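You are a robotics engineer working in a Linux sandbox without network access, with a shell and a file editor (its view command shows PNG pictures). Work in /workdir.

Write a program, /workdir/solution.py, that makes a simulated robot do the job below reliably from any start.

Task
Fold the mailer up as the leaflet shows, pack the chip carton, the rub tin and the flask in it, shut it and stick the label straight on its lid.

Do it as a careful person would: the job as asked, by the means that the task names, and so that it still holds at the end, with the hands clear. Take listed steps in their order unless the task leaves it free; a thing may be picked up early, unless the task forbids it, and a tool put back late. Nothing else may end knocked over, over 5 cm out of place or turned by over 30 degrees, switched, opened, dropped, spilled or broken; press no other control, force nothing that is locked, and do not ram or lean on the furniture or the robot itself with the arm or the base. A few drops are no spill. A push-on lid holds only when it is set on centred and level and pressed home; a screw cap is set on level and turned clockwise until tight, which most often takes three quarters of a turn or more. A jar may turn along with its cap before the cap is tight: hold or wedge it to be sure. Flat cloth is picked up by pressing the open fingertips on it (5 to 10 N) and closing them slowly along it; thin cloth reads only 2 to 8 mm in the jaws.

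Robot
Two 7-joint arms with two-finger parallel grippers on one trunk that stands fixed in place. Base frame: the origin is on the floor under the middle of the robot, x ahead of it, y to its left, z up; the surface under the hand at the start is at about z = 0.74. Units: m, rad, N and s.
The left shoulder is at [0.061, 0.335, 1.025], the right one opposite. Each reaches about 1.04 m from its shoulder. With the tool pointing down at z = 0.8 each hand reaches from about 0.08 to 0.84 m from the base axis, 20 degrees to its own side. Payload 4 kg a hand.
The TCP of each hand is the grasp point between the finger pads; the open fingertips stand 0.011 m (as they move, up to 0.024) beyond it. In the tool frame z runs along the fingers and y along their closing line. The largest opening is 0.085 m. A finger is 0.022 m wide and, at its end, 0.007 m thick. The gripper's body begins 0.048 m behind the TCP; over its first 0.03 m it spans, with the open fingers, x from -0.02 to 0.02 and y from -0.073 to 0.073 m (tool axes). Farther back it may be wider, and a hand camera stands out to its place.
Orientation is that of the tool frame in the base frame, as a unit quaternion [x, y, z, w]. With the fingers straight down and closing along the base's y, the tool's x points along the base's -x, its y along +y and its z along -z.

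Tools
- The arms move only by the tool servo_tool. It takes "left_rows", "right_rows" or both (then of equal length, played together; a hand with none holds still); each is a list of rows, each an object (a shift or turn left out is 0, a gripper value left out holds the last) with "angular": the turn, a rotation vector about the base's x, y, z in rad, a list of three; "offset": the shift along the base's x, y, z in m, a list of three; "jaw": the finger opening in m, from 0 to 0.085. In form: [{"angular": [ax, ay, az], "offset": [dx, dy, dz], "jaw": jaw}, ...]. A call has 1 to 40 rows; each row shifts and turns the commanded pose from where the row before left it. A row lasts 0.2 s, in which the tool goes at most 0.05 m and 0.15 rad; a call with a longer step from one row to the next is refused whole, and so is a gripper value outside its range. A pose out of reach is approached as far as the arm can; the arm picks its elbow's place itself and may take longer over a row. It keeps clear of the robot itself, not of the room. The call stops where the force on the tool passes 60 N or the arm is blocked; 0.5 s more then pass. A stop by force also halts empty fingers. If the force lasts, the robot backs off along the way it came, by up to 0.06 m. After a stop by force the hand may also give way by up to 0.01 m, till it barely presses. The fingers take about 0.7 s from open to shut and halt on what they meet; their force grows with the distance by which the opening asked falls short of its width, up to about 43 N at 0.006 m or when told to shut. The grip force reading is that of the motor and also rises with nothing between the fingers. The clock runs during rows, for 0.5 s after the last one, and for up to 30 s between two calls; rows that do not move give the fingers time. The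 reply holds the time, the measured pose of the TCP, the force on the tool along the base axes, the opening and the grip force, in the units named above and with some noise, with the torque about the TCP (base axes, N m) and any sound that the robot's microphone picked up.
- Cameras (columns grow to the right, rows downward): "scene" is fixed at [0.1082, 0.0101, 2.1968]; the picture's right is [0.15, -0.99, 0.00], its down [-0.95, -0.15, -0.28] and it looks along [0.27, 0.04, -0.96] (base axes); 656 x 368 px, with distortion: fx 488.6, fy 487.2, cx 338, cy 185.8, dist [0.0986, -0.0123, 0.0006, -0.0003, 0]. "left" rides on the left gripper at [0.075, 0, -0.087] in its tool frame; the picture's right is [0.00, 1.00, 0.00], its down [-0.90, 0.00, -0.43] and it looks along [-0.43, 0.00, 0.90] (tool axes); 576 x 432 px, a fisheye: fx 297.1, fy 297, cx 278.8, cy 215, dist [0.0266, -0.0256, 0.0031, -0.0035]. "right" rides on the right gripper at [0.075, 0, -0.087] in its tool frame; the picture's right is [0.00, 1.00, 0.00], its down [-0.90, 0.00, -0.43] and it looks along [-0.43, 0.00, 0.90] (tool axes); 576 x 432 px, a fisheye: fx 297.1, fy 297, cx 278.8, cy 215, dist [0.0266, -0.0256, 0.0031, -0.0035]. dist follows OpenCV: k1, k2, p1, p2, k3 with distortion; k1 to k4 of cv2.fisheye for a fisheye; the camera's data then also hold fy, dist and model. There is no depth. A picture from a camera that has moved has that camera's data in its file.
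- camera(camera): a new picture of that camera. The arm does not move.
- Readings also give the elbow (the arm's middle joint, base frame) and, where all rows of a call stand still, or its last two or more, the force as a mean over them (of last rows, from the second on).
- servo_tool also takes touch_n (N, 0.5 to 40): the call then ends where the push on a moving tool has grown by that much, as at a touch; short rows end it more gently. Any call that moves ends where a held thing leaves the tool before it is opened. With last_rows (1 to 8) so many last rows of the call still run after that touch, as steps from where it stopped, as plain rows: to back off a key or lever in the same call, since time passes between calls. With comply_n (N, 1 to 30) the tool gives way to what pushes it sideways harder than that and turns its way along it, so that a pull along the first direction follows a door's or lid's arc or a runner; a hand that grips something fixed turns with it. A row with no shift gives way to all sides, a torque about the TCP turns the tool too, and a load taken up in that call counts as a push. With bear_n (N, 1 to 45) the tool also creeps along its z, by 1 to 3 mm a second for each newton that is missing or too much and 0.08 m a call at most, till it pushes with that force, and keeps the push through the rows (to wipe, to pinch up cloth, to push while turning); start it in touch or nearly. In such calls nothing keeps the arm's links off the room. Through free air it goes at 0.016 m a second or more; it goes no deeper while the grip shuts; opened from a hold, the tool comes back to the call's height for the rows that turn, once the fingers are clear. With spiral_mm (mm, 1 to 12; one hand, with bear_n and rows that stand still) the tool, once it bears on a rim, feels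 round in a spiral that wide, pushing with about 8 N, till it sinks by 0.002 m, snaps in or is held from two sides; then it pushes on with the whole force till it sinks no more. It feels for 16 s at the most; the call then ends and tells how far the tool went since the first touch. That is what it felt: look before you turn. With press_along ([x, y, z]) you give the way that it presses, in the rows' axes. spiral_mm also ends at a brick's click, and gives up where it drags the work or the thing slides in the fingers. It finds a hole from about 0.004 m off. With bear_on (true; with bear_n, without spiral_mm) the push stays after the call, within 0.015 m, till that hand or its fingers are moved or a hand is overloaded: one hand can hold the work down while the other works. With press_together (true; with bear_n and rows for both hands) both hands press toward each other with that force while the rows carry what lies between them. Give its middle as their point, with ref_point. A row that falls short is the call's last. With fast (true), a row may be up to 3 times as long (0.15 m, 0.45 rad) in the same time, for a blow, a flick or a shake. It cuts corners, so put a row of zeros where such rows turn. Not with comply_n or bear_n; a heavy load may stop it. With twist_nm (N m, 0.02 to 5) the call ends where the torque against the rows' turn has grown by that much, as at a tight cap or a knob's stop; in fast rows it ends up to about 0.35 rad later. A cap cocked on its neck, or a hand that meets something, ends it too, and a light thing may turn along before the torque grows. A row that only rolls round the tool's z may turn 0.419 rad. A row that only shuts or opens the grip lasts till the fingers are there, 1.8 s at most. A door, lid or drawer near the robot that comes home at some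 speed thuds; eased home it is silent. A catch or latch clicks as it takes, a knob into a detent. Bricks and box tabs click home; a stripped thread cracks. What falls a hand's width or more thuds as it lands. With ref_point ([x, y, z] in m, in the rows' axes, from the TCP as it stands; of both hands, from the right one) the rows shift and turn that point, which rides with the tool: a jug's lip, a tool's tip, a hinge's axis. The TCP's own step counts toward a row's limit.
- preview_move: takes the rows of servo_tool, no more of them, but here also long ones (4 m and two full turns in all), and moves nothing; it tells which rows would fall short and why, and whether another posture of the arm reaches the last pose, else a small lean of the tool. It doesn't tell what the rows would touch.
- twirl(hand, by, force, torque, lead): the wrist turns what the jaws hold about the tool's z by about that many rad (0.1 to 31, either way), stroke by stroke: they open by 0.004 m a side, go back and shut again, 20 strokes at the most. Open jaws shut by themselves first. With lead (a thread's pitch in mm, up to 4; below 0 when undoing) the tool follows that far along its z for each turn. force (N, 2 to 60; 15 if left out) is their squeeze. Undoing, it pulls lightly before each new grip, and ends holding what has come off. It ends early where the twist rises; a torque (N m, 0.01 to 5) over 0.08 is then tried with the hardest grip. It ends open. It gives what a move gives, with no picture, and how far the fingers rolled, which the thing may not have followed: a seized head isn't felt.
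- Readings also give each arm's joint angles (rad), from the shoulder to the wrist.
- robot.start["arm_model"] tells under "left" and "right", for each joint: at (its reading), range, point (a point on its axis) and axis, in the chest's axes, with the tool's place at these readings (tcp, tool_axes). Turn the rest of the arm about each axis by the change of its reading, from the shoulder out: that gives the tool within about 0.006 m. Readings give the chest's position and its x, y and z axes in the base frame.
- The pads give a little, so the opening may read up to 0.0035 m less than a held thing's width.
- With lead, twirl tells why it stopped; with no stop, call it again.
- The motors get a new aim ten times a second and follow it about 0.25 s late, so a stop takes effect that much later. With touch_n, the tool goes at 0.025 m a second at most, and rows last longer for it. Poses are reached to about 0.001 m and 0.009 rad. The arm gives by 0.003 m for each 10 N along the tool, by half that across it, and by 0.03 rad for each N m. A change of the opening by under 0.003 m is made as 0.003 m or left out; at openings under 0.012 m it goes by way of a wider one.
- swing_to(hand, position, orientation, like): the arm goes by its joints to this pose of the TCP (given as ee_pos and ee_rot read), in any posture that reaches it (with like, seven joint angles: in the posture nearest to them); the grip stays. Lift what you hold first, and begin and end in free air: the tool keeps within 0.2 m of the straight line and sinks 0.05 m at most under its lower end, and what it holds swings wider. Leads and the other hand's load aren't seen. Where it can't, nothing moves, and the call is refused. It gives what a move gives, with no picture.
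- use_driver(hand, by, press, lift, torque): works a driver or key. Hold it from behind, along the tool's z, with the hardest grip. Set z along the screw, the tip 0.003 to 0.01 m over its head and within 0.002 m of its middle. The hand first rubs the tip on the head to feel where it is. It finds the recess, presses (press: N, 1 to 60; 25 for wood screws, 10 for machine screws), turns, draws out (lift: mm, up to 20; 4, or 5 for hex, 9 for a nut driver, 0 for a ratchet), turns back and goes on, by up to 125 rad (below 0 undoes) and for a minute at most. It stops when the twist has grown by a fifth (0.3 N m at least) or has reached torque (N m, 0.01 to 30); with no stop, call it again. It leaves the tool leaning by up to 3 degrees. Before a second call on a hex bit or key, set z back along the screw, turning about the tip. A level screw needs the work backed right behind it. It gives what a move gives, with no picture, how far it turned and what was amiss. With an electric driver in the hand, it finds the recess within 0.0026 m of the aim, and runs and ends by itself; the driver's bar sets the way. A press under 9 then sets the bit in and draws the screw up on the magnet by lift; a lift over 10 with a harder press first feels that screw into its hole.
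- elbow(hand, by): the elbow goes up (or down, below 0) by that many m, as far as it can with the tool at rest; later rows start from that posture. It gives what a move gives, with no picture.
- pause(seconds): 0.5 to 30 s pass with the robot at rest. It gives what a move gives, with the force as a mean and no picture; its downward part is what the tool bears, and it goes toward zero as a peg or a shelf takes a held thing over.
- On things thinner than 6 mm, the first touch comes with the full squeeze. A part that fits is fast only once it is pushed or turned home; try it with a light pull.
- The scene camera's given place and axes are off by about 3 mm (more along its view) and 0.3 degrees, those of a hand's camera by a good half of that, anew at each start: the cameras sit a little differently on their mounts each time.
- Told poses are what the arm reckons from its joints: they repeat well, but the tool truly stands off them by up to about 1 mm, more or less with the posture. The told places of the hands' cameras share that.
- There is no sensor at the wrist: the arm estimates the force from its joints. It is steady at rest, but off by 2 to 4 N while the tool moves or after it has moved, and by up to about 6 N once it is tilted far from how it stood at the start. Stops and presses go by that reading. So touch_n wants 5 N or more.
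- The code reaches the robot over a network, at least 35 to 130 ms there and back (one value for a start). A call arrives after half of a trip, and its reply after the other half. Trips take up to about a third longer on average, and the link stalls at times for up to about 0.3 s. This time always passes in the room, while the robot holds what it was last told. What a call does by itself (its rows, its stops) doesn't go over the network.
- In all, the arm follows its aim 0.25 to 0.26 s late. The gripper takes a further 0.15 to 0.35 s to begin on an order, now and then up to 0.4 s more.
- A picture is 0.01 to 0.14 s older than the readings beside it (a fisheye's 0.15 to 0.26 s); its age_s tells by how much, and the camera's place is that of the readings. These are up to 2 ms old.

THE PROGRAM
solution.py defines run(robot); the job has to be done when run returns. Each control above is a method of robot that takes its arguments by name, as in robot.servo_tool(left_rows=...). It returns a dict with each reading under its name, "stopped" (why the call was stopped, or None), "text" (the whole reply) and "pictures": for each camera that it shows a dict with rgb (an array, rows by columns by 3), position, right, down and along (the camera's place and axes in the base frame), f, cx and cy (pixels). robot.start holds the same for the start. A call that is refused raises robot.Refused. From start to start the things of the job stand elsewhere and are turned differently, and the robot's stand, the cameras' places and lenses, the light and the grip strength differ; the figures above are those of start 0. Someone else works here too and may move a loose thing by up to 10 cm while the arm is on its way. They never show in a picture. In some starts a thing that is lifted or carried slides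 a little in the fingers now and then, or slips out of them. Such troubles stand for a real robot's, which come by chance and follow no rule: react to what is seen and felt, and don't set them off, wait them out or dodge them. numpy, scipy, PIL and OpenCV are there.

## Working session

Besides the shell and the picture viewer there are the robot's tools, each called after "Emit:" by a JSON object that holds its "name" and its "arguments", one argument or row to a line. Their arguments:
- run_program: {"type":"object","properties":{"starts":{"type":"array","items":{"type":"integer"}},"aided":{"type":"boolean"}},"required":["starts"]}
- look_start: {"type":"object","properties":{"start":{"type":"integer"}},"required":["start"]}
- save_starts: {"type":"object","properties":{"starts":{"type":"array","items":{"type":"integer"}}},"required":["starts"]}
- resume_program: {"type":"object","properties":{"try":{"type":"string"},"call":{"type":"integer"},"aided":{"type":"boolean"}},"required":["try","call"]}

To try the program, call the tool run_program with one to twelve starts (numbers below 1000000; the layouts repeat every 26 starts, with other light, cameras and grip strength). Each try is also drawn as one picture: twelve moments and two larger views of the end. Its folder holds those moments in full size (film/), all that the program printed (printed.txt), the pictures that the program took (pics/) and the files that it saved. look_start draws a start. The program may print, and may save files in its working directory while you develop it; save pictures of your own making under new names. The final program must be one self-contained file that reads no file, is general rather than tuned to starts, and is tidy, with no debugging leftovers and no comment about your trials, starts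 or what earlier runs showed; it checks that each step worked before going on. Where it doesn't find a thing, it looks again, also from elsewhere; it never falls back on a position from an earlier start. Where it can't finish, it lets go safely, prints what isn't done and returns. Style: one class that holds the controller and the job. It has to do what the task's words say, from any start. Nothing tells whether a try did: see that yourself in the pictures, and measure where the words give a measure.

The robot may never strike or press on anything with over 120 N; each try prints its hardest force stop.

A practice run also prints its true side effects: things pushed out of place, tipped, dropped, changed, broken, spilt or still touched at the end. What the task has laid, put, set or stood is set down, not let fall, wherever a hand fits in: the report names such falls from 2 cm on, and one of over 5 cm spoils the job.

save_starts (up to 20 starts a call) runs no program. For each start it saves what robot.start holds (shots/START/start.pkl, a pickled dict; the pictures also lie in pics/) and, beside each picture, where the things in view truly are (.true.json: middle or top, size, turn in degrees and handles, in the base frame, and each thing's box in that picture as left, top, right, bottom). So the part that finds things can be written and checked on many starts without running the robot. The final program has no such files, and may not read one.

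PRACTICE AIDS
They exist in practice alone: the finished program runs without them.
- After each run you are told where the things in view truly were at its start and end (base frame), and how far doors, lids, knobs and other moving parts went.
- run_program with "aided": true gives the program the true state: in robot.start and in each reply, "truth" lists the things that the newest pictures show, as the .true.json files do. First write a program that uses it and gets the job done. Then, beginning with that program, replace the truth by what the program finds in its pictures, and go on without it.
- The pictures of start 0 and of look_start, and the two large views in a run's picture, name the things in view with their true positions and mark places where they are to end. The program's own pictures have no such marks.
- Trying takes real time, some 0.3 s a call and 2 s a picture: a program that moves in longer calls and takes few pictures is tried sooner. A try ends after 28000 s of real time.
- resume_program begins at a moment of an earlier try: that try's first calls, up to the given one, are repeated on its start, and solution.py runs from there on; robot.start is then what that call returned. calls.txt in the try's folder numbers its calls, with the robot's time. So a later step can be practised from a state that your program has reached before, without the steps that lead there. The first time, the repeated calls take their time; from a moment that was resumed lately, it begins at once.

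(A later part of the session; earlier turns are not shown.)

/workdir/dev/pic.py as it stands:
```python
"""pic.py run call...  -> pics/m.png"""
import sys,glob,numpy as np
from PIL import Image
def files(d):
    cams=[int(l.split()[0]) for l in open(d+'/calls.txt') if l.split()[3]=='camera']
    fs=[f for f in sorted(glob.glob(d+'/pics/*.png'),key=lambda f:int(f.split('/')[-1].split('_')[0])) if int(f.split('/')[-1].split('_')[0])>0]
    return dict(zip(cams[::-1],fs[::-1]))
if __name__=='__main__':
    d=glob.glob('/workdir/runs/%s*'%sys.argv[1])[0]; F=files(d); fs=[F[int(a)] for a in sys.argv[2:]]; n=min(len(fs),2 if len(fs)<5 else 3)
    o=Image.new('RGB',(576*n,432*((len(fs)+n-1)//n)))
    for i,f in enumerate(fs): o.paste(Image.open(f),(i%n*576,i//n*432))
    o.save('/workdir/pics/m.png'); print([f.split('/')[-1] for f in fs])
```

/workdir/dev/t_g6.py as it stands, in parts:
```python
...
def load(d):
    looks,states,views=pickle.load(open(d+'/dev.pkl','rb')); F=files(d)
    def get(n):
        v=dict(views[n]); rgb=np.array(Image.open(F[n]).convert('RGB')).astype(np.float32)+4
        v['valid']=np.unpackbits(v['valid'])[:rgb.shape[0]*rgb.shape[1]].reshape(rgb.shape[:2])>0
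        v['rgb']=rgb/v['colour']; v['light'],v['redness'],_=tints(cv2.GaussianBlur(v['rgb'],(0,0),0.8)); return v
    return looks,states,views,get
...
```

```bash
cd /workdir/dev; cat src/5_table.py; sed -n 150,243p src/3_sight.py
```

```text
    # Making room

    def feeder_edge(self):
        """How far to the left the label feeder reaches."""
        return -0.3 if self.label is None else put(self.label, FEEDER_OUTLINE)[:, 1].max()

    def station(self, room, least=-0.02):
        """Where the mailer is folded, with so much room between its middle and the feeder."""
        return vec(min(max(0.45, self.front + 0.07), self.back - 0.32), max(least, self.feeder_edge() + room), SQUARE)

    def table_map(self):
        return grid((self.front - 0.3, -0.75), (self.back + 0.25, self.left + 0.2), 0.005)

    def footprint(self, name):
        return put(self.goods[name], rectangle(GOODS[name]))

    def blank_course(self, goal):
        """Places by which the flat blank slides to a goal, clear of the feeder and the leaflet."""
        cells = self.table_map()
        fixed = cells[..., 0] > self.back
        if self.label is not None:
            fixed |= paint(cells, [put(self.label, FEEDER_OUTLINE)])
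        maps = np.dstack([distance(cells, mask) for mask in
                          [fixed] + [paint(cells, [self.footprint(name)]) for name in self.goods]] + [fixed])
        points = np.vstack([r[0, ::2] for r in RIMS.values()])
        pivot = 0.055 * Y  # the middle of the circle that the blank turns in
        start, end = (put(place, pivot)[:2] for place in (self.box, goal))
        short = wrap(goal[2] - self.box[2])
        vias = [start, end, (start + end) / 2] + [start + 0.05 * vec(cos(a), sin(a)) for a in range(0, 360, 45)]
        vias += [vec(self.back - x, y) for x in (0.25, 0.285, 0.32) for y in np.arange(-0.15, 0.26, 0.04)]
        least, best = np.inf, None
        for via in vias:
            for twist in [short] + [short - 360 * np.sign(short)] * int(abs(short) > 120):
                for early, late in ((0, 1), (0.5, 0.5), (0.25, 0.75)):
                    knots = np.array([np.r_[at, self.box[2] + share * twist]
                                      for at, share in ((start, 0), (via, early), (via, late), (end, 1))])
                    marks = np.r_[0, np.cumsum(np.linalg.norm(np.diff(knots, axis=0) * [1, 1, 0.004], axis=1) + 1e-6)]
                    course = np.column_stack([np.interp(span(0, marks[-1], 0.016), marks, k) for k in knots.T])
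                    course[:, :2] -= pivot[1] * np.column_stack([-sin(course[:, 2]), cos(course[:, 2])])
                    swept = np.vstack([put(place, points) for place in course[1:]])
                    rows, columns = np.round((swept[:, :2] - cells[0, 0, :2]) / 0.005).astype(int).T
                    gaps = maps[rows.clip(0, len(maps) - 1), columns.clip(0, maps.shape[1] - 1)].min(0)
                    cost = (marks[-1] + 100 * max(0, 0.018 - gaps[0]) + 0.3 * np.sum(gaps[1:-1] < 0.025)
                            + 20 * max(0, self.front + 0.065 - course[1:, 0].min())
                            + 0.6 * np.sum(~self.cageable(course).any(0)))
                    if cost < least:
                        least, best = cost, course
        return best

    def cage(self, hand, place, corner):
        """The pose of shut fingers that stand on the table in a corner between an ear and a side wall."""
        ahead = put(place, corner * vec(0.162, 0.073, 0)) + WRIST * Z - shoulder(hand)
        tilt = np.degrees(np.arcsin(max(0, np.linalg.norm(ahead) - 0.69) / WRIST))
        axes = turn(unit(np.cross(ahead, Z)), tilt) @ lean(-SIDES[hand] * Y)
        shape = FINGERS @ axes.T
        lowest = shape[:, 2].min()
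        shape = shape[shape[:, 2] < lowest + CARD] @ turn(Z, place[2]) * corner
        tip = put(place, corner * (vec(0.1493, 0.0603, 0) + 0.0012 - shape.min(0)))
        return self.aloft(*tip[:2], np.interp(tip[0] - self.front, [0, 0.03], [0.0003, -0.0005]) - lowest, axes, 0.0)

    def cageable(self, course):
        """For each corner and each step of a course, whether the left hand can stand in it and the right one opposite."""
        yaws, margin = course[:, 2], np.minimum(np.arange(len(course)) * 0.004, 0.012)
        u, v = (CORNERS[:, :2] * [0.162, 0.073]).T[..., None]
        arms = np.dstack([u * cos(yaws) - v * sin(yaws), u * sin(yaws) + v * cos(yaws)])
        fine = arms[..., 1] > 0.015 + margin
        for hand, s in SIDES.items():
            tips = course[:, :2] - s * arms
            reach = np.linalg.norm(tips - shoulder(hand)[:2], axis=-1)
            fine &= (0.265 + margin < reach) & (reach < 0.81 - margin) & (tips[..., 0] > self.front - 0.035 + margin)
        return fine[:, 1:] & fine[:, :-1]

    def slide_blank(self):
        """Slides the flat blank toward its station between two fingertips, as far as one hold allows."""
        goal = self.station(0.29)
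        course = self.blank_course(goal)
        if self.clear_way(course, goal):
            return
        runs = np.cumprod(self.cageable(course), 1).sum(1)
        if not runs.any():
            raise RuntimeError("the blank lies out of the hands' reach")
        course, corner = course[:runs.max() + 1], CORNERS[runs.argmax()]
        paths = {hand: [self.cage(hand, place, -s * corner) for place in course] for hand, s in SIDES.items()}
        wide = {hand: (path[0][0] - 0.005 * SIDES[hand] * corner, *path[0][1:]) for hand, path in paths.items()}
        for hand, (tip, axes, jaw) in wide.items():
            self.travel(hand, (tip + 0.06 * Z, axes, jaw), 0.1, paths[hand])
        self.watch(*SIDES)
        self.move({hand: [(tip + 0.008 * Z, axes, jaw)] for hand, (tip, axes, jaw) in wide.items()}, 0.1)
        self.move({hand: [wide[hand], paths[hand][0]] for hand in SIDES}, 0.03)
        self.move(paths, 0.125)
        self.box = vec(*course[-1][:2], wrap(course[-1][2]))
        self.move({hand: [(path[-1][0] + 0.06 * Z, *path[-1][1:])] for hand, path in paths.items()}, 0.1)

    def blank_ready(self):
        off = self.box - self.station(0.29)
        return abs(off[0]) < 0.012 and -0.012 < off[1] < 0.03 and abs(wrap(off[2])) < 4

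    def clear_way(self, course, goal):
        """Moves the goods that lie where the blank is to pass or to be folded. Returns whether any did."""
        def blocks(name):
            return needed[paint(cells, [self.footprint(name)])].any()

        def remove(name):
            self.locate(name)
            if blocks(name):
                self.set_aside(name, needed)

        cells = self.table_map()
        swept = paint(cells, [put(place, outline) for place in course for outline in OUTLINES.values()])
        folding = paint(cells, [put(goal, outline) for outline in OUTLINES.values()])
        needed = (distance(cells, swept) < 0.016) | (distance(cells, folding) < 0.04)
        blocking = sorted(filter(blocks, self.goods), key=lambda name: -self.goods[name][1])
        for name in blocking:
            self.post("right")
            self.achieve(f"move the {name} aside", lambda: remove(name), lambda: not blocks(name), tries=4)
        return bool(blocking)

    # Handling the goods

    def grasp(self, name):
        """Tool axes for taking one of the goods, leaning if it lies far off, with the camera clear of things."""
        centre, options = put(self.goods[name], np.zeros(3)), []
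        leans = sorted(((pitch, roll) for pitch in range(-40, 41, 5) for roll in range(-12, 13, 4)),
                       key=lambda angles: abs(angles[0]) + 3 * abs(angles[1]))
        for along in np.outer([1, -1], turn(Z, self.goods[name][2]) @ X):
            for pitch, roll in leans:
                axes = turn(along, roll) @ turn(np.cross(Z, along), pitch) @ lean(along)
                if np.linalg.norm(centre + 0.06 * Z - (WRIST + 0.012) * axes[:, 2] - shoulder("left")) < 0.715:
                    crowding = self.crowding([self.aloft(*centre[:2], 0.005, axes)], self.obstacles("left"))
                    options.append((crowding - 0.02 * np.sign(along @ vec(1, -1.7, 0)), axes))
                    break
        if not options:
            raise RuntimeError(f"the {name} lies out of reach")
        return min(options, key=lambda option: option[0])[1]

    def locate(self, name):
        """Looks for one of the goods from above."""
        x, y = self.goods.get(name, (0.55, 0.35))[:2]
        spots = [(np.clip(x - 0.02, 0.36, 0.6), y + 0.03, -Y), (0.5, 0.47, -Y), (0.58, 0.3, X), (0.4, 0.3, X), (0.55, 0.2, Y)]
        if not self.search("left", spots, lambda views: self.find_goods(views, [name])):
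            raise RuntimeError(f"the {name} isn't to be seen")

    def pick(self, name, then=()):
        """Takes one of the goods, a little off its middle toward the camera, and lifts it just over the others."""
        def stayed():
            off = self.goods[name] - place
            return np.linalg.norm(off[:2]) < 0.012 and abs(sin(off[2])) < 0.14

        width, confirmed = GOODS[name][1], False
        for _ in range(4):
            place, axes = self.goods[name], self.grasp(name)
            height = 0.003 + 0.012 * abs(axes[2, 0]) + 0.04 * abs(axes[2, 1])
            offset = 0.009 * unit(axes[:, 0] * [1, 1, 0])[:2]
            tip, axes, _ = self.aloft(*place[:2] + offset, height, axes)
            self.travel("left", (tip - 0.05 * axes[:, 2], axes, OPEN), 0.08, [(tip, axes, OPEN)] * 2 + list(then))
            if not self.find_goods([self.view("left")], [name]) and not confirmed:
                self.locate(name)
                confirmed = stayed()
            elif stayed():
                break
        else:
            raise RuntimeError(f"the {name} doesn't stay put")
        tip = self.aloft(*self.goods[name][:2] + offset, height, axes)[0]
        self.run("left", [(tip - 0.02 * axes[:, 2], axes, width + 0.024)], 0.1)
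        if self.run("left", [(tip, axes, width + 0.024)], touch=10):
            raise RuntimeError(f"the fingers met something beside the {name}")
        self.grip("left", width - 0.008)
        self.task["left"] = name
        self.check_grip(name)
        self.shift("left", 0.022 * Z, 0.06)
        return height

    def check_grip(self, name):
        if not -0.006 < self.now["left_opening"] - GOODS[name][1] < 0.006:
            raise RuntimeError(f"the {name} isn't in the fingers")

    def set_aside(self, name, needed):
        """Puts one of the goods on the nearest bare spot within easy reach."""
        cells = self.table_map()
        x, y = cells[..., 0], cells[..., 1]
        off_table = (x < self.front) | (x > self.back - 0.03) | (y > self.left)
        taken = paint(cells, [self.footprint(other) for other in self.goods if other != name]
                      + [put(self.box, outline) for outline in OUTLINES.values()])
        spare = np.minimum.reduce([distance(cells, needed) - 0.064, distance(cells, taken) - 0.084,
                                   distance(cells, off_table) - 0.058])
        reach = np.linalg.norm(cells[..., :2] - shoulder("left")[:2], axis=-1)
        cost = np.linalg.norm(cells[..., :2] - self.goods[name][:2], axis=-1) + 30 * np.maximum(0, -spare)
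        cost[(reach < 0.29) | (reach > 0.67) | (y < self.box[1])] = np.inf
        spot = cells[np.unravel_index(cost.argmin(), cost.shape)]
        self.pick(name, [self.aloft(*spot[:2], 0.025, self.grasp(name))])
        self.shift("left", turn(Z, -self.frame[2]) @ (spot - put(self.goods[name], np.zeros(3))), 0.1)
        self.check_grip(name)
        self.goods[name] = vec(*spot[:2], self.goods[name][2])
        self.shift("left", -0.014 * Z, 0.06)
        self.shift("left", -0.014 * Z, 0.02, touch=6)
        self.let_go("left")
        self.grip("left", OPEN)
        if not self.find_goods([self.view("left")], [name]):
            self.locate(name)

    def pack(self, name):
        """Lays one of the goods in the mailer, on those that are in it."""
        self.look("left")
        self.locate(name)
        if self.grasp(name)[2, 2] > -cos(3):
            cells = self.table_map()
            self.set_aside(name, distance(cells, paint(cells, [put(self.box, OUTLINES["base"])])) < 0.1)
        axes, jaw, level = lean(-Y), GOODS[name][1] - 0.008, GOODS_HEIGHT * len(self.packed)
        way_in = [(vec(u, v, 0.088), axes, jaw) for u, v in ((-0.19, -0.035), (-0.1, -0.035), (0, -0.03), (0, -0.005))]
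        beside = vec(-0.19, -0.035, 0.025), axes, jaw
        height = self.pick(name)
        self.travel("left", beside, 0.025, way_in)
        self.check_grip(name)
        self.watch("right")
        rest = CARD + level + height
        self.run("left", way_in, 0.12)
        touched = (self.run("left", [(vec(0, -0.005, rest + 0.009), axes, jaw)], touch=10)
                   or self.shift("left", -(0.018 + level) * Z, 0.02, touch=6))
        self.check_grip(name)
        if not touched or self.tip("left")[2] > rest + 0.012:
            self.run("left", way_in[::-1] + [beside], 0.12)
            raise RuntimeError(f"the {name} doesn't come to rest in the mailer")
        self.task["left"] = None
        self.packed.append(name)
        del self.goods[name]
        self.grip("left", jaw + 0.02)
        self.run("left", [(tip + 0.012 * Z, axes, jaw + 0.02) for tip, _, _ in way_in[::-1]])
        values, doubt, share = self.align(views, images, model, values, np.minimum(spread, 10), calibrate)
        sure = max(doubt[:2]) < 0.0015 and doubt[2] < 0.8
        return vec(*values[:2], wrap(values[2])), bends(values), share * sure, mismatch(values)

    def find_blank(self, views):
        cells = grid((0.05, -0.55), (1.0, 0.55), 0.006)
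        redness = tints(self.mosaic(views, cells)[0])[1]
        scores, yaws = match(cells, redness > 0.35, list(OUTLINES.values()), 0.03, range(-180, 180, 5))
        best = np.unravel_index(scores.argmax(), scores.shape)
        place, _, share, _ = self.fit_mailer(views, vec(*cells[best][:2], yaws[best]), self.bends, {}, calibrate=True)
        if share > 0.6:
            self.box = place

    def find_table(self, views):
        """The table's front and left edges, and how far back it is free of the leaflet."""
        def steps(cells, axis):
            colours, seen = self.mosaic(views, cells)
            rise = cv2.Sobel(np.log(colours[..., 1] + 0.05), cv2.CV_64F, axis, 1 - axis)
            bare = cv2.erode((seen & (tints(colours)[1] < 0.2)).astype(np.uint8), np.ones((5, 5)))
            return (abs(rise) > 0.3) * bare, bare

        def edge(cells, axis, outward):
            stepped, bare = steps(cells, axis)
            share = stepped.sum(1 - axis) / np.maximum(bare.sum(1 - axis), 40)
            places = np.take(cells[..., axis], 0, 1 - axis)[share >= min(0.55, share.max())]
            return outward * (np.min(outward * places) + 0.002)

        self.front = edge(grid((0.12, -0.5), (0.48, 0.5), 0.004), 0, -1)
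        self.left = edge(grid((self.front + 0.02, 0.4), (self.front + 0.45, 0.8), 0.004), 1, 1)
        cells = grid((self.front + 0.42, -0.4), (self.front + 0.62, 0.4), 0.004)
        lines = cv2.HoughLinesP(steps(cells, 0)[0], 1, np.pi / 180, 45, minLineLength=55, maxLineGap=3)
        self.back = cells[-1 if lines is None else lines[:, 0, 1::2].min(), 0, 0]

    def find_goods(self, views, names):
        """Notes the places of those of the named goods that the views show, and returns their names."""
        rims = folded(RIMS, self.box, self.bends)
        views = [dict(view, valid=view["valid"] & ~silhouette(view, rims)) for view in views]
        cells = grid((self.front - 0.05, -0.1), (self.back + 0.03, self.left + 0.05), 0.0025, GOODS_HEIGHT - 0.004)
        colours, seen = self.mosaic(views, cells)
        light, redness, yellowness = tints(cv2.GaussianBlur(colours, (0, 0), 0.7))
        glare = ramp(cv2.morphologyEx(light, cv2.MORPH_CLOSE, np.ones((7, 7))), 1.14, 1.24)
        cream = np.maximum(ramp(redness + yellowness, 0.035, 0.075), glare)
        cream *= ramp(light, 0.45, 0.65) * ramp(redness, 0.4, 0.2)
        dark = np.maximum(ramp(light, 0.65, 0.5), ramp(yellowness, 0.25, 0.45))
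        dark *= ramp(redness, 0.65, 0.45) * ramp(redness + yellowness, -0.12, -0.04)
        red = ramp(redness, 0.07, 0.18).astype(np.float32)
        ringed = cv2.morphologyEx(red, cv2.MORPH_CLOSE, cv2.getStructuringElement(cv2.MORPH_ELLIPSE, (19, 19)))
        ringed *= ramp(cv2.blur((ringed - red) * ramp(light, 0.45, 0.65), (15, 15)), 0.02, 0.1)
        looks = {"chip carton": (cream, GOODS["chip carton"], 0.57), "rub tin": (dark, GOODS["rub tin"], 0.57),
                 "flask": (ringed, (0.078, GOODS["flask"][1]), 0.7)}
        on_table = (cells[..., 0] > self.front) & (cells[..., 0] < self.back - 0.015) & (cells[..., 1] < self.left)
        margins, yaws, found = {}, {}, []
        for name, (evidence, size, least) in looks.items():
            scores, yaws[name] = match(cells, evidence * seen, [rectangle(size)], 0.014, range(0, 180, 3))
            margins[name] = np.maximum(scores - least, 0) * on_table
        likeliest = cv2.dilate(np.max(list(margins.values()), 0), np.ones((21, 21)))
        for name in names:
            own = margins[name] * (margins[name] >= likeliest)
            best = np.unravel_index(own.argmax(), own.shape)
            place = vec(*cells[best][:2], yaws[name][best])
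            if own[best] > 0 and seen[paint(cells, [put(place, rectangle(np.add(GOODS[name], 0.008)))])].mean() > 0.93:
                self.goods[name] = self.with_cap(views, place) if name == "flask" else place
                found.append(name)
        return found

    def with_cap(self, views, place):
        """The middle of the flask together with its cap, given the middle of its body."""
        def contrast(end):
            patch = grid((0.046, -0.016), (0.056, 0.0161), 0.001, -TABLE_Z + GOODS_HEIGHT / 2) * [end, 1, 1]
            colours, seen = self.mosaic(views, put(place, patch))
            across = np.diff(cv2.GaussianBlur(colours, (0, 0), 1), axis=1) * (seen[:, 1:] & seen[:, :-1])[..., None]
            return abs(across.mean(0)).sum()

        return np.r_[put(place, 0.009 * max((-1, 1), key=contrast) * X)[:2], place[2]]

    def find_label(self, views):
        """Notes the place of the label on its feeder, its Y pointing away from the end that overhangs."""
        cells = grid((self.front - 0.08, -0.7), (self.back + 0.03, 0.05), 0.003, FEEDER_HEIGHT)
        colours, seen = self.mosaic(views, cells)
        light, redness, yellowness = tints(colours)
        slate = seen * ramp(light, 0.65, 0.5) * ramp(redness + yellowness, -0.08, -0.2)
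        paper = seen * ramp(light, 0.6, 0.8)
        frame = [rectangle((0.12, 0.044), (0, 0.072))] + [rectangle((0.012, 0.074), (s * 0.053, 0.013)) for s in HANDS]
        scores, turned = match(cells, slate, frame, 0.006, range(-180, 180, 4))
        scores += 0.5 * match(cells, paper, [rectangle((0.085, 0.085))], 0.006, [0])[0]
        best = np.unravel_index(scores.argmax(), scores.shape)
        images = [(view["rgb"][..., 1], view["light"] > 0.7, view["light"] < 0.6) for view in views]
        sheet = rim(rectangle(LABEL, height=FEEDER_HEIGHT), 0.003, 0)
        sheet = sheet[:, sheet[0, :, 1] > -0.022]
        place, _, share = self.align(views, images, lambda values: [put(values, sheet)],
                                     vec(*cells[best][:2], turned[best]), vec(0.01, 0.01, 8))
        if scores[best] > 0.6 and share > 0.5:
            self.label = place
        return scores[best] > 0.6 and share > 0.5
```

```bash
cd /workdir/dev; cat src/8_job.py src/4_look.py; sed -n 1,38p src/1_model.py; cat debug.py
```

```text
    # The job

    def recover(self, keep=("label",)):
        """Frees the hands after a step has gone wrong, setting down whatever they still carry."""
        for hand in SIDES:
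            task = self.task[hand]
            if task in keep:
                continue
            try:
                if task in GOODS:
                    self.goods[task] = np.r_[self.measured(hand)[0][:2], self.goods[task][2]]
                if task == "label" or task in GOODS and self.now[hand + "_opening"] > GOODS[task][1] - 0.006:
                    self.shift(hand, -(self.tip(hand)[2] + 0.002) * Z, touch=6)
                if task is None and self.tip(hand)[2] < 0.19:
                    self.task[hand] = "nothing"
                self.let_go(hand)
            except (RuntimeError, self.robot.Refused) as trouble:
                print(f"The {hand} hand couldn't draw back: {trouble}")

    def achieve(self, what, action, done, eye=None, *outcomes, tries=3):
        """Repeats an action until its check holds; eye names the hand that measures the mailer afterwards."""
        for _ in range(tries):
            if done():
                return
            try:
                action()
            except (RuntimeError, self.robot.Refused) as trouble:
                print(f"Trying to {what}: {trouble}")
                self.recover()
            if eye:
                self.look(eye, *outcomes)
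        if not done():
            raise RuntimeError(f"couldn't {what}")

    def bend(self, what, action, eye, expected, least):
        """Folds until the first of the expected bends is at least so large."""
        hinge = next(iter(expected))
        self.achieve(what, action, lambda: self.bends[hinge] >= least, eye, expected)

    def lay_out(self):
        self.survey()
        self.look("left")
        self.achieve("slide the blank square", self.slide_blank, self.blank_ready, "left", tries=10)
        if self.clear_way([self.box], self.box):
            self.look("left")

    def raise_walls(self):
        eye = HANDS[self.front_side()]
        self.bend("crease the front wall", self.crease_front, eye, {"front wall": 47}, 20)
        self.bend("crease the back wall", self.crease_back, "left", {"back wall": 62, "left back ear": 9, "lid": 0}, 35)
        self.bend("stand the back wall up", self.stand_back, "left",
                  {"back wall": 95, "left back ear": -36, "right back ear": -36}, 78)
        self.bend("stand the front wall up", self.stand_front, eye,
                  {"front wall": 93, "left front ear": -36, "right front ear": -36}, 78)

    def close_side(self, s):
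        hand = HANDS[s]
        ears = {f"{hand} front ear": 92, f"{hand} back ear": 92}
        rolled = {f"{hand} outer wall": 90, f"{hand} wall top": 82, f"{hand} inner wall": 98}
        self.achieve(f"fold the {hand} ears in", lambda: self.fold_ears(s),
                     lambda: min(self.bends[name] for name in ears) > 55, hand, ears)
        sprung = [dict(zip(rolled, bends)) for bends in ((52, 40, 74), (45, 5, 65), (15, 20, 10))]
        self.sounds = ""
        self.achieve(f"roll the {hand} side over", lambda: self.roll_side(s),
                     lambda: "click" in self.sounds and self.bends[f"{hand} outer wall"] > 80, hand, rolled, *sprung, tries=5)
        self.bends.update({**rolled, **dict.fromkeys(ears, 90), "front wall": 90, "back wall": 90})
        self.loose -= {*rolled, *ears, "front wall", "back wall"}

    def bring(self, place):
        """Draws the folded mailer to a place and lets go of it."""
        def draw():
            self.carry("left", place)
            self.let_go("left")

        self.achieve("move the mailer", draw, lambda: self.task["left"] is None
                     and np.linalg.norm((place - self.box)[:2]) < 0.025 and abs(wrap(self.box[2] - SQUARE)) < 6, "left")

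    def pack_goods(self):
        self.bring(vec(0.48, max(-0.03, self.feeder_edge() + 0.23), SQUARE))
        for name in GOODS:
            self.achieve(f"pack the {name}", lambda: self.pack(name), lambda: name in self.packed, tries=5)

    def close_lid(self):
        self.look("left")
        self.bring(vec(0.53, max(0.1, self.feeder_edge() + 0.3), SQUARE))
        for s, hand in HANDS.items():
            self.bend(f"fold the {hand} wing in", lambda: self.fold_wing(s), hand, {f"{hand} wing": 100}, 70)
        self.achieve("shut the lid", self.shut, lambda: self.bends["lid"] > 84, "left",
                     *({"lid": lid, "tuck": tuck} for lid, tuck in ((90, 89), (67, 104), (53, 42), (20, 50))))
        self.bends.update(lid=91, tuck=88)
        self.loose.clear()

    def steps(self):
        return [("lay the blank out", self.lay_out), ("raise the front and back walls", self.raise_walls),
                ("close the left side", lambda: self.close_side(-1)), ("close the right side", lambda: self.close_side(1)),
                ("pack the goods", self.pack_goods), ("shut the lid", self.close_lid), ("stick the label on", self.stick_label)]

    def work(self):
        steps = self.steps()
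        try:
            while steps:
                steps[0][1]()
                steps.pop(0)
        except (RuntimeError, self.robot.Refused) as trouble:
            print(f"Stopped: {trouble}. Not done: {', '.join(what for what, _ in steps)}.")
            self.recover(keep=())


def run(robot):
    MailerPacker(robot).work()

    # Looking round

    def aloft(self, x, y, height, axes, jaw=OPEN):
        """A hand pose that is given by the base frame's x, y and axes."""
        return local(self.frame, vec(x, y, TABLE_Z + height)), turn(Z, -self.frame[2]) @ axes, jaw

    def post(self, hand, near=False):
        """Takes a hand to where it sees the mailer: near it, or aside and out of the other's way."""
        s = SIDES[hand]
        x = np.clip(self.box[0] - 0.02, 0.38, 0.56)
        axes = turn(Z, SQUARE) @ (lean(turn(Z, 35 * s) @ -Y, 6 * s) if near else lean(s * X, 28 * s))
        pose = self.aloft(x, self.box[1] - s * (0.14 if near else 0.29), 0.2, axes)
        tip, now, jaw = self.here(hand)
        if np.linalg.norm(tip - pose[0]) > 0.025 or abs(now - pose[1]).max() > 0.1 or jaw < OPEN:
            self.travel(hand, pose, 0.14)

    def survey(self):
        """Looks the whole table over with both hands."""
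        for hand, y in (("right", -0.4), ("left", 0.42)):
            self.unwind(hand, self.aloft(0.5, y, 0.31, lean(np.sign(y) * Y)))
        views = []
        for x in (0.52, 0.42, 0.6):
            for stations in ((("left", 0.48, Y), ("right", -0.1, Y)), (("right", -0.4, -Y), ("left", 0.17, -Y))):
                for hand, y, camera in stations:
                    self.travel(hand, self.aloft(x, y, 0.31, lean(camera)), 0.25)
                views += [self.view(hand) for hand in SIDES]
            self.find_table(views)
            if self.box is None:
                self.find_blank(views)
            if self.box is not None:
                self.find_goods(views, GOODS)
                self.find_label(views)
            if self.label is not None and len(self.goods) == len(GOODS):
                break
        if self.box is None:
            raise RuntimeError("the blank isn't to be seen")

    def unwind(self, hand, pose):
        """Swings an arm into an easy posture at a pose."""
        for swivel in (20, 0, 40):
            try:
                return self.swing(hand, pose, posture(hand, *self.to_base(pose), swivel))
            except self.robot.Refused:
                continue
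        return self.travel(hand, pose, 0.25)

    def look(self, hand, *outcomes):
        """Measures the mailer's place and bends; outcomes are the bends that the last step may have left."""
        hoped, other = outcomes[0] if outcomes else {}, HANDS[-SIDES[hand]]
        self.loose |= set(hoped)
        spreads = {name: 16 if name in hoped else 4 for name in HINGES if name in self.loose}
        before, views = dict(self.bends), []
        self.bends.update(hoped)
        for near, far in ((hand, other), (other, hand)):
            free = [h for h in (far, near) if self.task[h] is None]
            for h in free:
                self.post(h, h == near)
            views += [self.view(h) for h in free]
            fits = [self.fit_mailer(views, self.box, {**before, **bends}, spreads, calibrate=not any(before.values()) and not hoped)
                    for bends in (*outcomes, {})]
            place, bends, share, _ = min(fits, key=lambda fit: fit[3] + 150 * (fit[2] <= 0.6))
            if share > 0.6:
                self.box, self.bends, self.frame = place, bends, place
                return views
        self.bends = before
        raise RuntimeError("the mailer doesn't look as it should")

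    @staticmethod
    def moved(before, after):
        return np.linalg.norm((after - before)[:2]) > 0.012 or abs(wrap(after[2] - before[2])) > 4

    def watch(self, *hands):
        """Checks from where the hands are that nobody has moved the mailer since it was measured."""
        place, _, share, _ = self.fit_mailer([self.view(hand) for hand in hands], self.box, self.bends, {})
        if share > 0.5 and self.moved(self.box, place):
            self.box = place
            raise RuntimeError("the mailer has been moved")

    def search(self, hand, spots, find):
        """Looks down from one spot after another until find is satisfied."""
        for x, y, camera in spots:
            self.travel(hand, self.aloft(x, y, 0.27, lean(camera)), 0.2)
            if find([self.view(hand)]):
                return True
        return False
"""Folds a mailer from its blank, packs three goods in it, shuts it and labels it.

A place is (x, y, yaw) on the table. A hand pose is (fingertip point, tool axes, jaw opening) in
the frame of the thing being worked on, with heights counted from the table. In the mailer's
frame X runs to the right, Y from the front wall toward the lid and Z up. Angles are in degrees,
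and a side is -1 for left and 1 for right.
"""
import re

import cv2
import numpy as np
from scipy.spatial.distance import cdist
from scipy.spatial.transform import Rotation

X, Y, Z = np.eye(3)
HANDS = {-1: "left", 1: "right"}
SIDES = {"left": -1, "right": 1}
JOINT_LIMITS = np.array([3.054, 2.199, 3.054, 2.53, 3.054, 2.042, 3.054])
JOINT_MARGINS = np.array([0.2, 0.1, 0.2, 0.06, 0.3, 0.08, 0.3])
OPEN = 0.085
WRIST = 0.3096  # from the TCP back to the wrist
FINGER = np.array([(x, y, z) for x in (-0.011, 0.011) for y, z in ((0, 0), (0.007, 0), (0.012, -0.005))])
FINGERS = np.vstack([FINGER, FINGER * [1, -1, 1]])

TABLE_Z = 0.74
SQUARE = -90.0  # yaw of a mailer whose front wall faces the robot
CARD = 0.003
LID_HINGE = np.array([0, 0.06, 0.0726])  # once the back wall stands
LID_HEIGHT = 0.074
GOODS = {"chip carton": (0.095, 0.052), "rub tin": (0.091, 0.055), "flask": (0.099, 0.046)}
GOODS_HEIGHT = 0.016
LABEL = (0.092, 0.096)
LABEL_SPOT = np.array([0.025, 0.003, 0])  # on the lid, as the leaflet shows it
FEEDER_HEIGHT = 0.075
FEEDER_OUTLINE = np.array([(-0.06, -0.048, 0), (0.06, -0.048, 0), (0.06, 0.094, 0), (-0.06, 0.094, 0)])
CORNERS = np.array([(u, v, 0) for u in (-1, 1) for v in (-1, 1)])
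CARRIED = (*GOODS, "label")



# ---------------------------------------------------------------- practice only
import inspect, pickle, os, time, traceback
LOG=open('log.txt','w')
def log(*a): print(*a,file=LOG,flush=True)
def fmt(v,n=0): return ','.join('%.*f'%(n,x) for x in v)
def ab(n): return ''.join(w[0] for w in n.split())
SKIP={'move','run','shift','grip','pause','note','<lambda>','wrapper','achieve','bend','view','swing','<listcomp>'}
STATE=('frame','aim','jaw','task','mounts','mount_information','table_colour','front','left','back','box','label','goods','packed','bends','loose','sounds','skew','laid')
class Spy:
    def __init__(s,robot,c): s.r=robot; s.c=c; s.Refused=robot.Refused; s.start=robot.start
    def __getattr__(s,k):
        f=getattr(s.r,k)
        def wrapper(**kw):
            try: r=f(**kw)
            except s.Refused as e: log('REFUSED',k,e); raise
            s.c.spy(k,kw,r); return r
        return wrapper
class Dev(MailerPacker):
    def __init__(self,robot):
        if 'arm_model' not in robot.start: robot.start['arm_model']=pickle.load(open('/workdir/shots/0/start.pkl','rb'))['arm_model']
        self.T={}; self.views={}; self.n=0; self.last={}; self.seen={h:np.zeros(3) for h in SIDES}; self.looks=[]; self.states=[]; self.pics=0
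        super().__init__(Spy(robot,self)); self.truth(robot.start)
    def truth(self,r):
        if 'truth' not in r: return
        for t in self.T.values(): t['old']=True
        for t in r['truth']: self.T[t['name'].replace('mailer ','').replace('lid wing','wing').replace('tuck flap','tuck')]=dict(t)
        if 'mailer' in self.T:
            V=turn(Z,self.T['mailer']['yaw'])@Y
            for w,sg in (('back',1),('front',-1)):
                if self.T.get(w+' wall',{'old':1}).get('old'):
                    for n in ('left %s ear'%w,'right %s ear'%w):
                        t=self.T.get(n)
                        if t and not t.get('old'):
                            a=np.array(t['axis']); th=np.degrees(np.arctan2(a[2],sg*a@V))%180; self.T[w+' wall']=dict(now=th if th<175 else 0)
    def changes(self):
        out=[]
        for n,t in sorted(self.T.items()):
            if 'now' in t and abs(t['now']-self.last.get(n,0))>1.9: self.last[n]=t['now']; out.append('%s=%d'%(ab(n),round(t['now'])))
            if n in GOODS and self.task['left']==n and not t.get('old'):
                P,A=self.measured('left'); q=np.r_[(t['centre']-P)@A*1000,t['tilt']-np.degrees(np.arccos(min(1,-A[2,2])))]
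                if 'held' not in self.last or abs(q-self.last['held']).max()>2: self.last['held']=q; out.append('held(%s)'%fmt(q))
            if 'now' not in t and 'centre' in t and n!='inside':
                p=np.r_[np.array(t['centre'])*1000,t['yaw'],t['tilt']]
                if n in self.last and abs(p-self.last[n]).max()>2.5 and (n not in self.task.values() or n=='label'): out.append('%s(%s)'%(n.split()[-1],fmt(p)))
                if n not in self.last or abs(p-self.last[n]).max()>2.5: self.last[n]=p
        return ' '.join(out)
    def spy(self,k,kw,r):
        self.n+=1; self.truth(r); keep=self.now; self.now={**keep,**r}; r=self.now
        tag='<'.join([f.function for f in inspect.stack(0)[1:9] if f.function not in SKIP][:2])
        hands=[h for h in SIDES if h+'_rows' in kw or kw.get('hand')==h or abs(self.force(h)-self.seen[h]).max()>5]
        for h in hands: self.seen[h]=self.force(h)
        s=[ '%s(%s) F(%s)'%(h[0],fmt(self.tip(h)*1000),fmt(self.force(h)))+(' o%.1f'%(r[h+'_opening']*1000) if 0.0003<r[h+'_opening']<0.084 else '') for h in hands]
        bad=(r['stopped'] or '')[:110]+''.join(l[:200] for l in r['text'].split('\n') if 'out of reach' in l or 'heard' in l)
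        if 'as much as' in r['text']: bad='TOUCH'
        if 'reach' in bad: bad+=str([r[h+'_joint angles'] for h in hands])
        ch=self.changes()
        if k not in('pause','camera') or ch or bad or s: log('%d %.0fs'%(self.n,r['time']),tag+('*'+k if k=='swing_to' else ''),*s,'!! '+bad if bad else '','| '+ch if ch else '')
        self.now=keep
    def error(self,p,n,period=360):
        t=self.T.get(n)
        return '?' if t is None else '%s(%s)'%('?'*t.get('old',0),fmt([*(turn(Z,-p[2])[:2,:2]@(p[:2]-t['centre'][:2])*1000),(p[2]-t['yaw']+period/2)%period-period/2],1))
    def view(self,hand):
        v=super().view(hand); v['n']=self.n; self.views[self.n]=({k:x for k,x in v.items() if k not in('rgb','light','redness','valid')}|dict(valid=np.packbits(v['valid']),colour=self.table_colour[hand],truth={k:dict(x) for k,x in self.T.items()},box=self.box,bends=dict(self.bends))); return v
    def fit_mailer(self,views,place,known,loose,calibrate=False):
        t=time.process_time(); out=super().fit_mailer(views,place,known,loose,calibrate); p,b,sh,mis=out
        log('  FIT',inspect.stack(0)[1].function,[v['n'] for v in views],fmt(p*[1000,1000,1]),'err',self.error(p,'mailer'),'share %.2f'%sh,'m%d'%mis,' '.join('%s=%d/%s'%(ab(n),round(b[n]),round(self.T[n]['now']) if n in self.T else '') for n in loose),'%.1fs'%(time.process_time()-t))
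        self.looks.append(dict(views=[{k:x for k,x in v.items() if k not in('rgb','light','redness','valid')}|dict(valid=np.packbits(v['valid'])) for v in views],place=place,known=dict(known),loose=loose,truth={k:dict(x) for k,x in self.T.items()},colour=dict(self.table_colour),out=out))
        return out
    def find_goods(self,views,names):
        f=super().find_goods(views,names); log('  GOODS',[v['n'] for v in views],*['%s:%s'%(n.split()[-1],self.error(self.goods[n],n,180) if n in f else '-') for n in names]); return f
    def find_label(self,views):
        f=super().find_label(views); log('  LABEL',[v['n'] for v in views],f and self.error(self.label,'label')); return f
    def label_on_lid(self,held):
        p,sure=super().label_on_lid(held); t,m=self.T.get('label'),self.T.get('mailer')
        log('  NOTE label on lid',fmt(p*[1000,1000,1],1),sure,'true',t and m and fmt([*local(vec(*m['centre'][:2],m['yaw']),np.array(t['centre']))*1000,t['yaw']-m['yaw'],t['tilt']])); return p,sure
    def find_table(self,views):
        super().find_table(views); log('  TABLE %.3f %.3f %.3f'%(self.front,self.left,self.back))
    def achieve(self,what,action,*a,**k):
        def act():
            log('== %s @%d %.1fs'%(what,self.n,self.now['time'])); self.states.append((what,self.n,pickle.dumps({k:getattr(self,k) for k in STATE+('T','last') if hasattr(self,k)})))
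            try: action()
            except Exception as e: log('TROUBLE',e); raise
        return super().achieve(what,act,*a,**k)
    def restore(self,run,n,at=None):
        st=[s for s in pickle.load(open('/workdir/runs/%s/dev.pkl'%run,'rb'))[1] if s[1]==n][-1]
        self.__dict__.update(pickle.loads(st[2])); self.n=at or n
        if at: self.aim={h:self.measured(h) for h in SIDES}
    def go(self,first=0,last=None,extra=None):
        steps=self.steps()[first:last]+([('extra',extra)] if extra else []); self.steps=lambda:list(steps)
        try: self.work()
        except Exception: log('CRASH',traceback.format_exc())
        finally: pickle.dump((self.looks,self.states,self.views),open('dev.pkl','wb')); log('END %.0fs'%self.now['time'])
```

```bash
cd /workdir/dev; ./Q 068_start45 0 30 | head -40; python pic.py 068_start45 6 8 12 14; python - <<E
import json,glob
for f in glob.glob('/workdir/shots/19/*scene*.true.json')+glob.glob('/workdir/shots/19/pics/*scene*.true.json'):
    for t in json.load(open(f)):
        if 'now' not in t: print({k:v for k,v in t.items() if k in('name','centre','size','yaw','top')})
E
```

```text
1 13s unwind<survey*swing_to r(500,-400,310) F(-2,3,-1)
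2 25s unwind<survey*swing_to l(501,420,310) F(1,-0,-1)
3 27s travel<survey l(520,480,310) F(0,-1,-1)
4 33s travel<survey r(519,-100,310) F(0,1,1)
9 41s travel<survey r(519,-400,310) F(1,1,0)
10 46s travel<survey l(520,170,310) F(-0,-0,-1)
  TABLE 0.234 0.530 0.658
  FIT find_blank [6, 8, 12, 14] 504,-181,64 err (-0.5,0.8,-0.2) share 0.96 m-93722  0.2s
  GOODS [6, 8, 12, 14] carton:(-1.5,-0.2,-1.0) tin:(-0.8,-3.5,0.0) flask:(-2.1,0.8,0.0)
  LABEL [6, 8, 12, 14] (-1.0,-1.0,-0.5)
15 52s travel<post r(483,-471,200) F(1,2,-1)
16 55s rise<travel l(419,361,300) F(0,-0,-0)
17 60s travel<post*swing_to l(420,360,300) F(-0,-1,-2)
18 63s travel<post l(484,-42,200) F(2,-0,-1)
  FIT look [20, 22] 505,-180,64 err (0.6,0.6,-0.3) share 0.94 m-97924  0.1s
== slide the blank square @22 65.1s
== move the rub tin aside @22 65.1s
23 70s travel<search l(384,353,270) F(0,-0,-1)
  GOODS [25] tin:(-1.0,-1.0,3.0)
26 74s travel<pick l(337,359,54) F(-0,-0,-1)
  GOODS [28] tin:(-1.0,-1.0,3.0)
29 77s pick<set_aside l(337,358,23) F(-1,-0,1) o79.2
30 78s pick<set_aside l(337,359,3) F(-0,-1,-0) o79.2
['009_left.png', '011_right.png', '017_left.png', '019_right.png']Traceback (most recent call last):
  File "<stdin>", line 4, in <module>
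AttributeError: 'str' object has no attribute 'items'
```

View /workdir/pics/m.png

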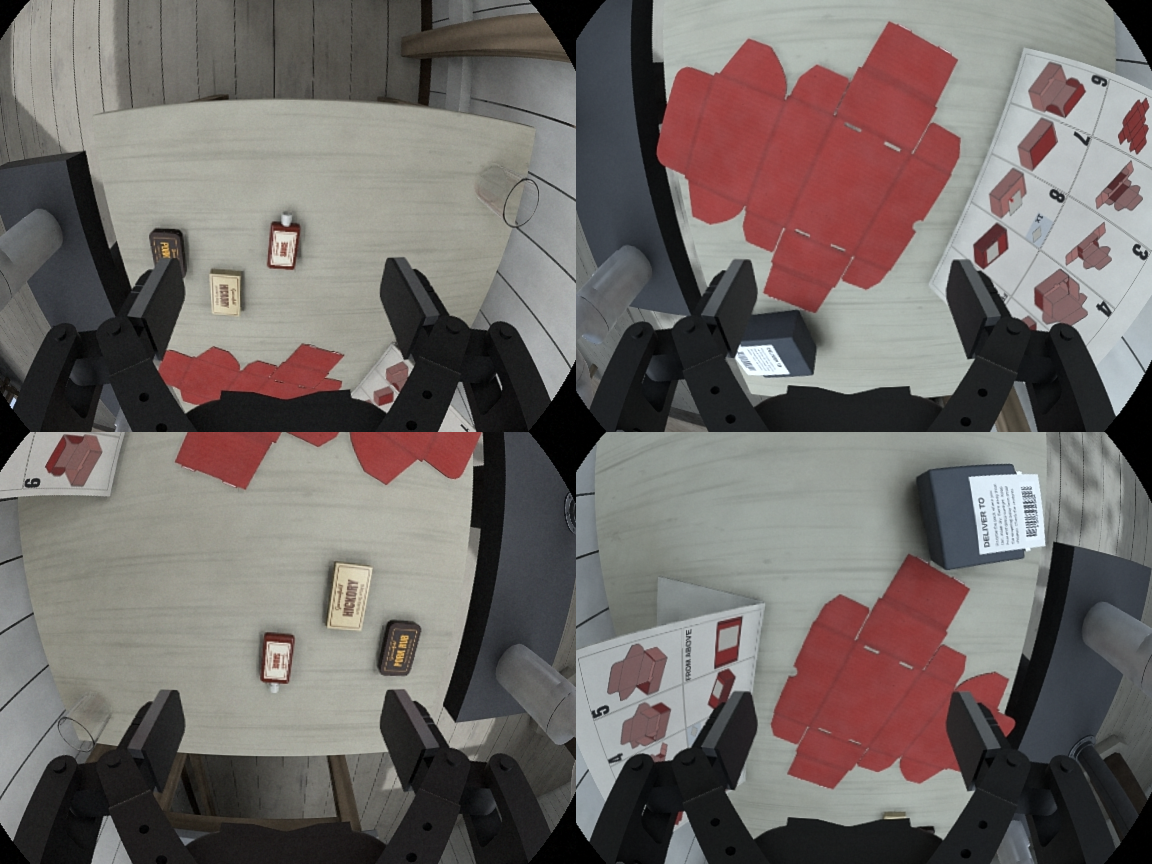

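```bash
cd /workdir/dev; python - <<E
import json,glob
f=glob.glob('/workdir/shots/19/**/*scene*.true.json',recursive=True)[0]
J=json.load(open(f)); print(type(J), list(J)[:10] if isinstance(J,dict) else '')
for k,v in J.items():
    if isinstance(v,list) and v and isinstance(v[0],dict):
        for t in v:
            if 'now' not in t: print({k:v for k,v in t.items() if k in('name','centre','size','yaw','top')})
E
cat t_slide.py; grep -h TABLE /workdir/runs/06[78]*/log.txt | wc -l; for d in /workdir/runs/06[5678]*; do s=${d##*start}; echo -n "$((s%26)):$(grep -m1 TABLE $d/log.txt | cut -c8-) | "; done
```

```text
<class 'dict'> ['time_s', 'things']
{'name': 'mailer', 'centre': [0.505, -0.181, 0.741], 'size': [0.196, 0.118, 0.003], 'yaw': 64.0}
{'name': 'chip carton', 'centre': [0.424, 0.209, 0.748], 'size': [0.095, 0.052, 0.016], 'yaw': -95.0}
{'name': 'mailer inside', 'top': [0.501, -0.179, 0.743], 'size': [0.152, 0.091], 'yaw': 64.0}
{'name': 'rub tin', 'centre': [0.333, 0.291, 0.748], 'size': [0.091, 0.055, 0.016], 'yaw': -93.0}
{'name': 'flask', 'centre': [0.526, 0.316, 0.748], 'size': [0.099, 0.046, 0.016], 'yaw': 84.0}
{'name': 'label', 'centre': [0.335, -0.494, 0.815], 'size': [0.092, 0.096, 0.0], 'yaw': -77.0}
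import pickle,sys,re,glob
exec(''.join(open(f).read() for f in sorted(glob.glob('/workdir/dev/src/*.py'))))
LAY=pickle.load(open('/tmp/lay.pkl','rb')); LAY[0]['left']=0.68; LAY[11]['back']=0.8; LAY[19]['back']=0.75; LAY[25]['left']=0.55; LAY[22]['back']=0.8
for f in sorted(glob.glob('/workdir/runs/*/log.txt')):
    m=re.findall(r'TABLE (\S+) (\S+) (\S+)',open(f).read())
    if m: L=LAY[int(f.split('start')[1].split('/')[0])%26]; L['front'],L['left'],L['back']=map(float,m[-1])
rng=np.random.default_rng(int(sys.argv[1])); pts=np.vstack([r[0] for r in RIMS.values()])
for n in map(int,sys.argv[2:]):
    L=LAY[n]; res=[]
    for k in range(3):
        c=MailerPacker.__new__(MailerPacker); c.front,c.left,c.back,c.label=L['front'],L['left'],L['back'],L['label']; c.goods={g:L[g] for g in GOODS}
        cells=c.table_map(); D=distance(cells,(cells[...,0]>c.back)|paint(cells,[put(c.label,FEEDER_OUTLINE)]))
        def gap(p): r,q=np.round((put(p,pts)[:,:2]-cells[0,0,:2])/0.005).astype(int).T; return D[r.clip(0,len(D)-1),q.clip(0,D.shape[1]-1)].min()
        for _ in range(50):
            c.box=L['mailer']+(k>0)*rng.uniform(-1,1,3)*[0.06,0.06,10]
            if k==0 or gap(c.box)>0.02 and c.box[0]>c.front+0.05: break
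        g=1; b0=c.box.copy()
        for i in range(10):
            if c.blank_ready(): res.append('%d/%.0f'%(i,g*1000) if i else '0'); break
            course=c.blank_course(c.station(0.29)); runs=np.cumprod(c.cageable(course),1).sum(1)
            if not runs.any(): res.append('STUCK%s<-%s'%(np.round(c.box,2),np.round(b0,2))); break
            g=min(g,*[gap(p) for p in course[1:runs.max()+1]]); c.box=course[runs.max()]+rng.normal(size=3)*[0.0015,0.0015,0.7]; c.box[2]=wrap(c.box[2])
        else: res.append('LOOP')
    print(n,'(%.2f %.2f)'%(c.front,c.back),*res,end=' | ',flush=True)
24
4: | 4: | 7: 0.334 0.530 0.818 | 12: 0.234 0.530 0.758 | 16: 0.282 0.626 0.802 | 21: 0.282 0.674 0.786 | 25: 0.386 0.578 0.882 | 1: 0.382 0.578 0.886 | 3: 0.330 0.578 0.946 | 5: 0.334 0.530 0.834 | 9: 0.278 0.626 0.790 | 13: 0.382 0.530 0.890 | 2: 0.382 0.634 0.894 | 6: 0.282 0.630 0.802 | 8: 0.334 0.674 0.818 | 9: 0.282 0.626 0.782 | 10: 0.282 0.502 0.770 | 11: 0.282 0.678 0.786 | 14: 0.334 0.630 0.830 | 15: 0.382 0.626 0.894 | 17: 0.334 0.678 0.826 | 18: 0.282 0.578 0.810 | 19: 0.234 0.530 0.658 | 0: 0.282 0.678 0.770 | 
```

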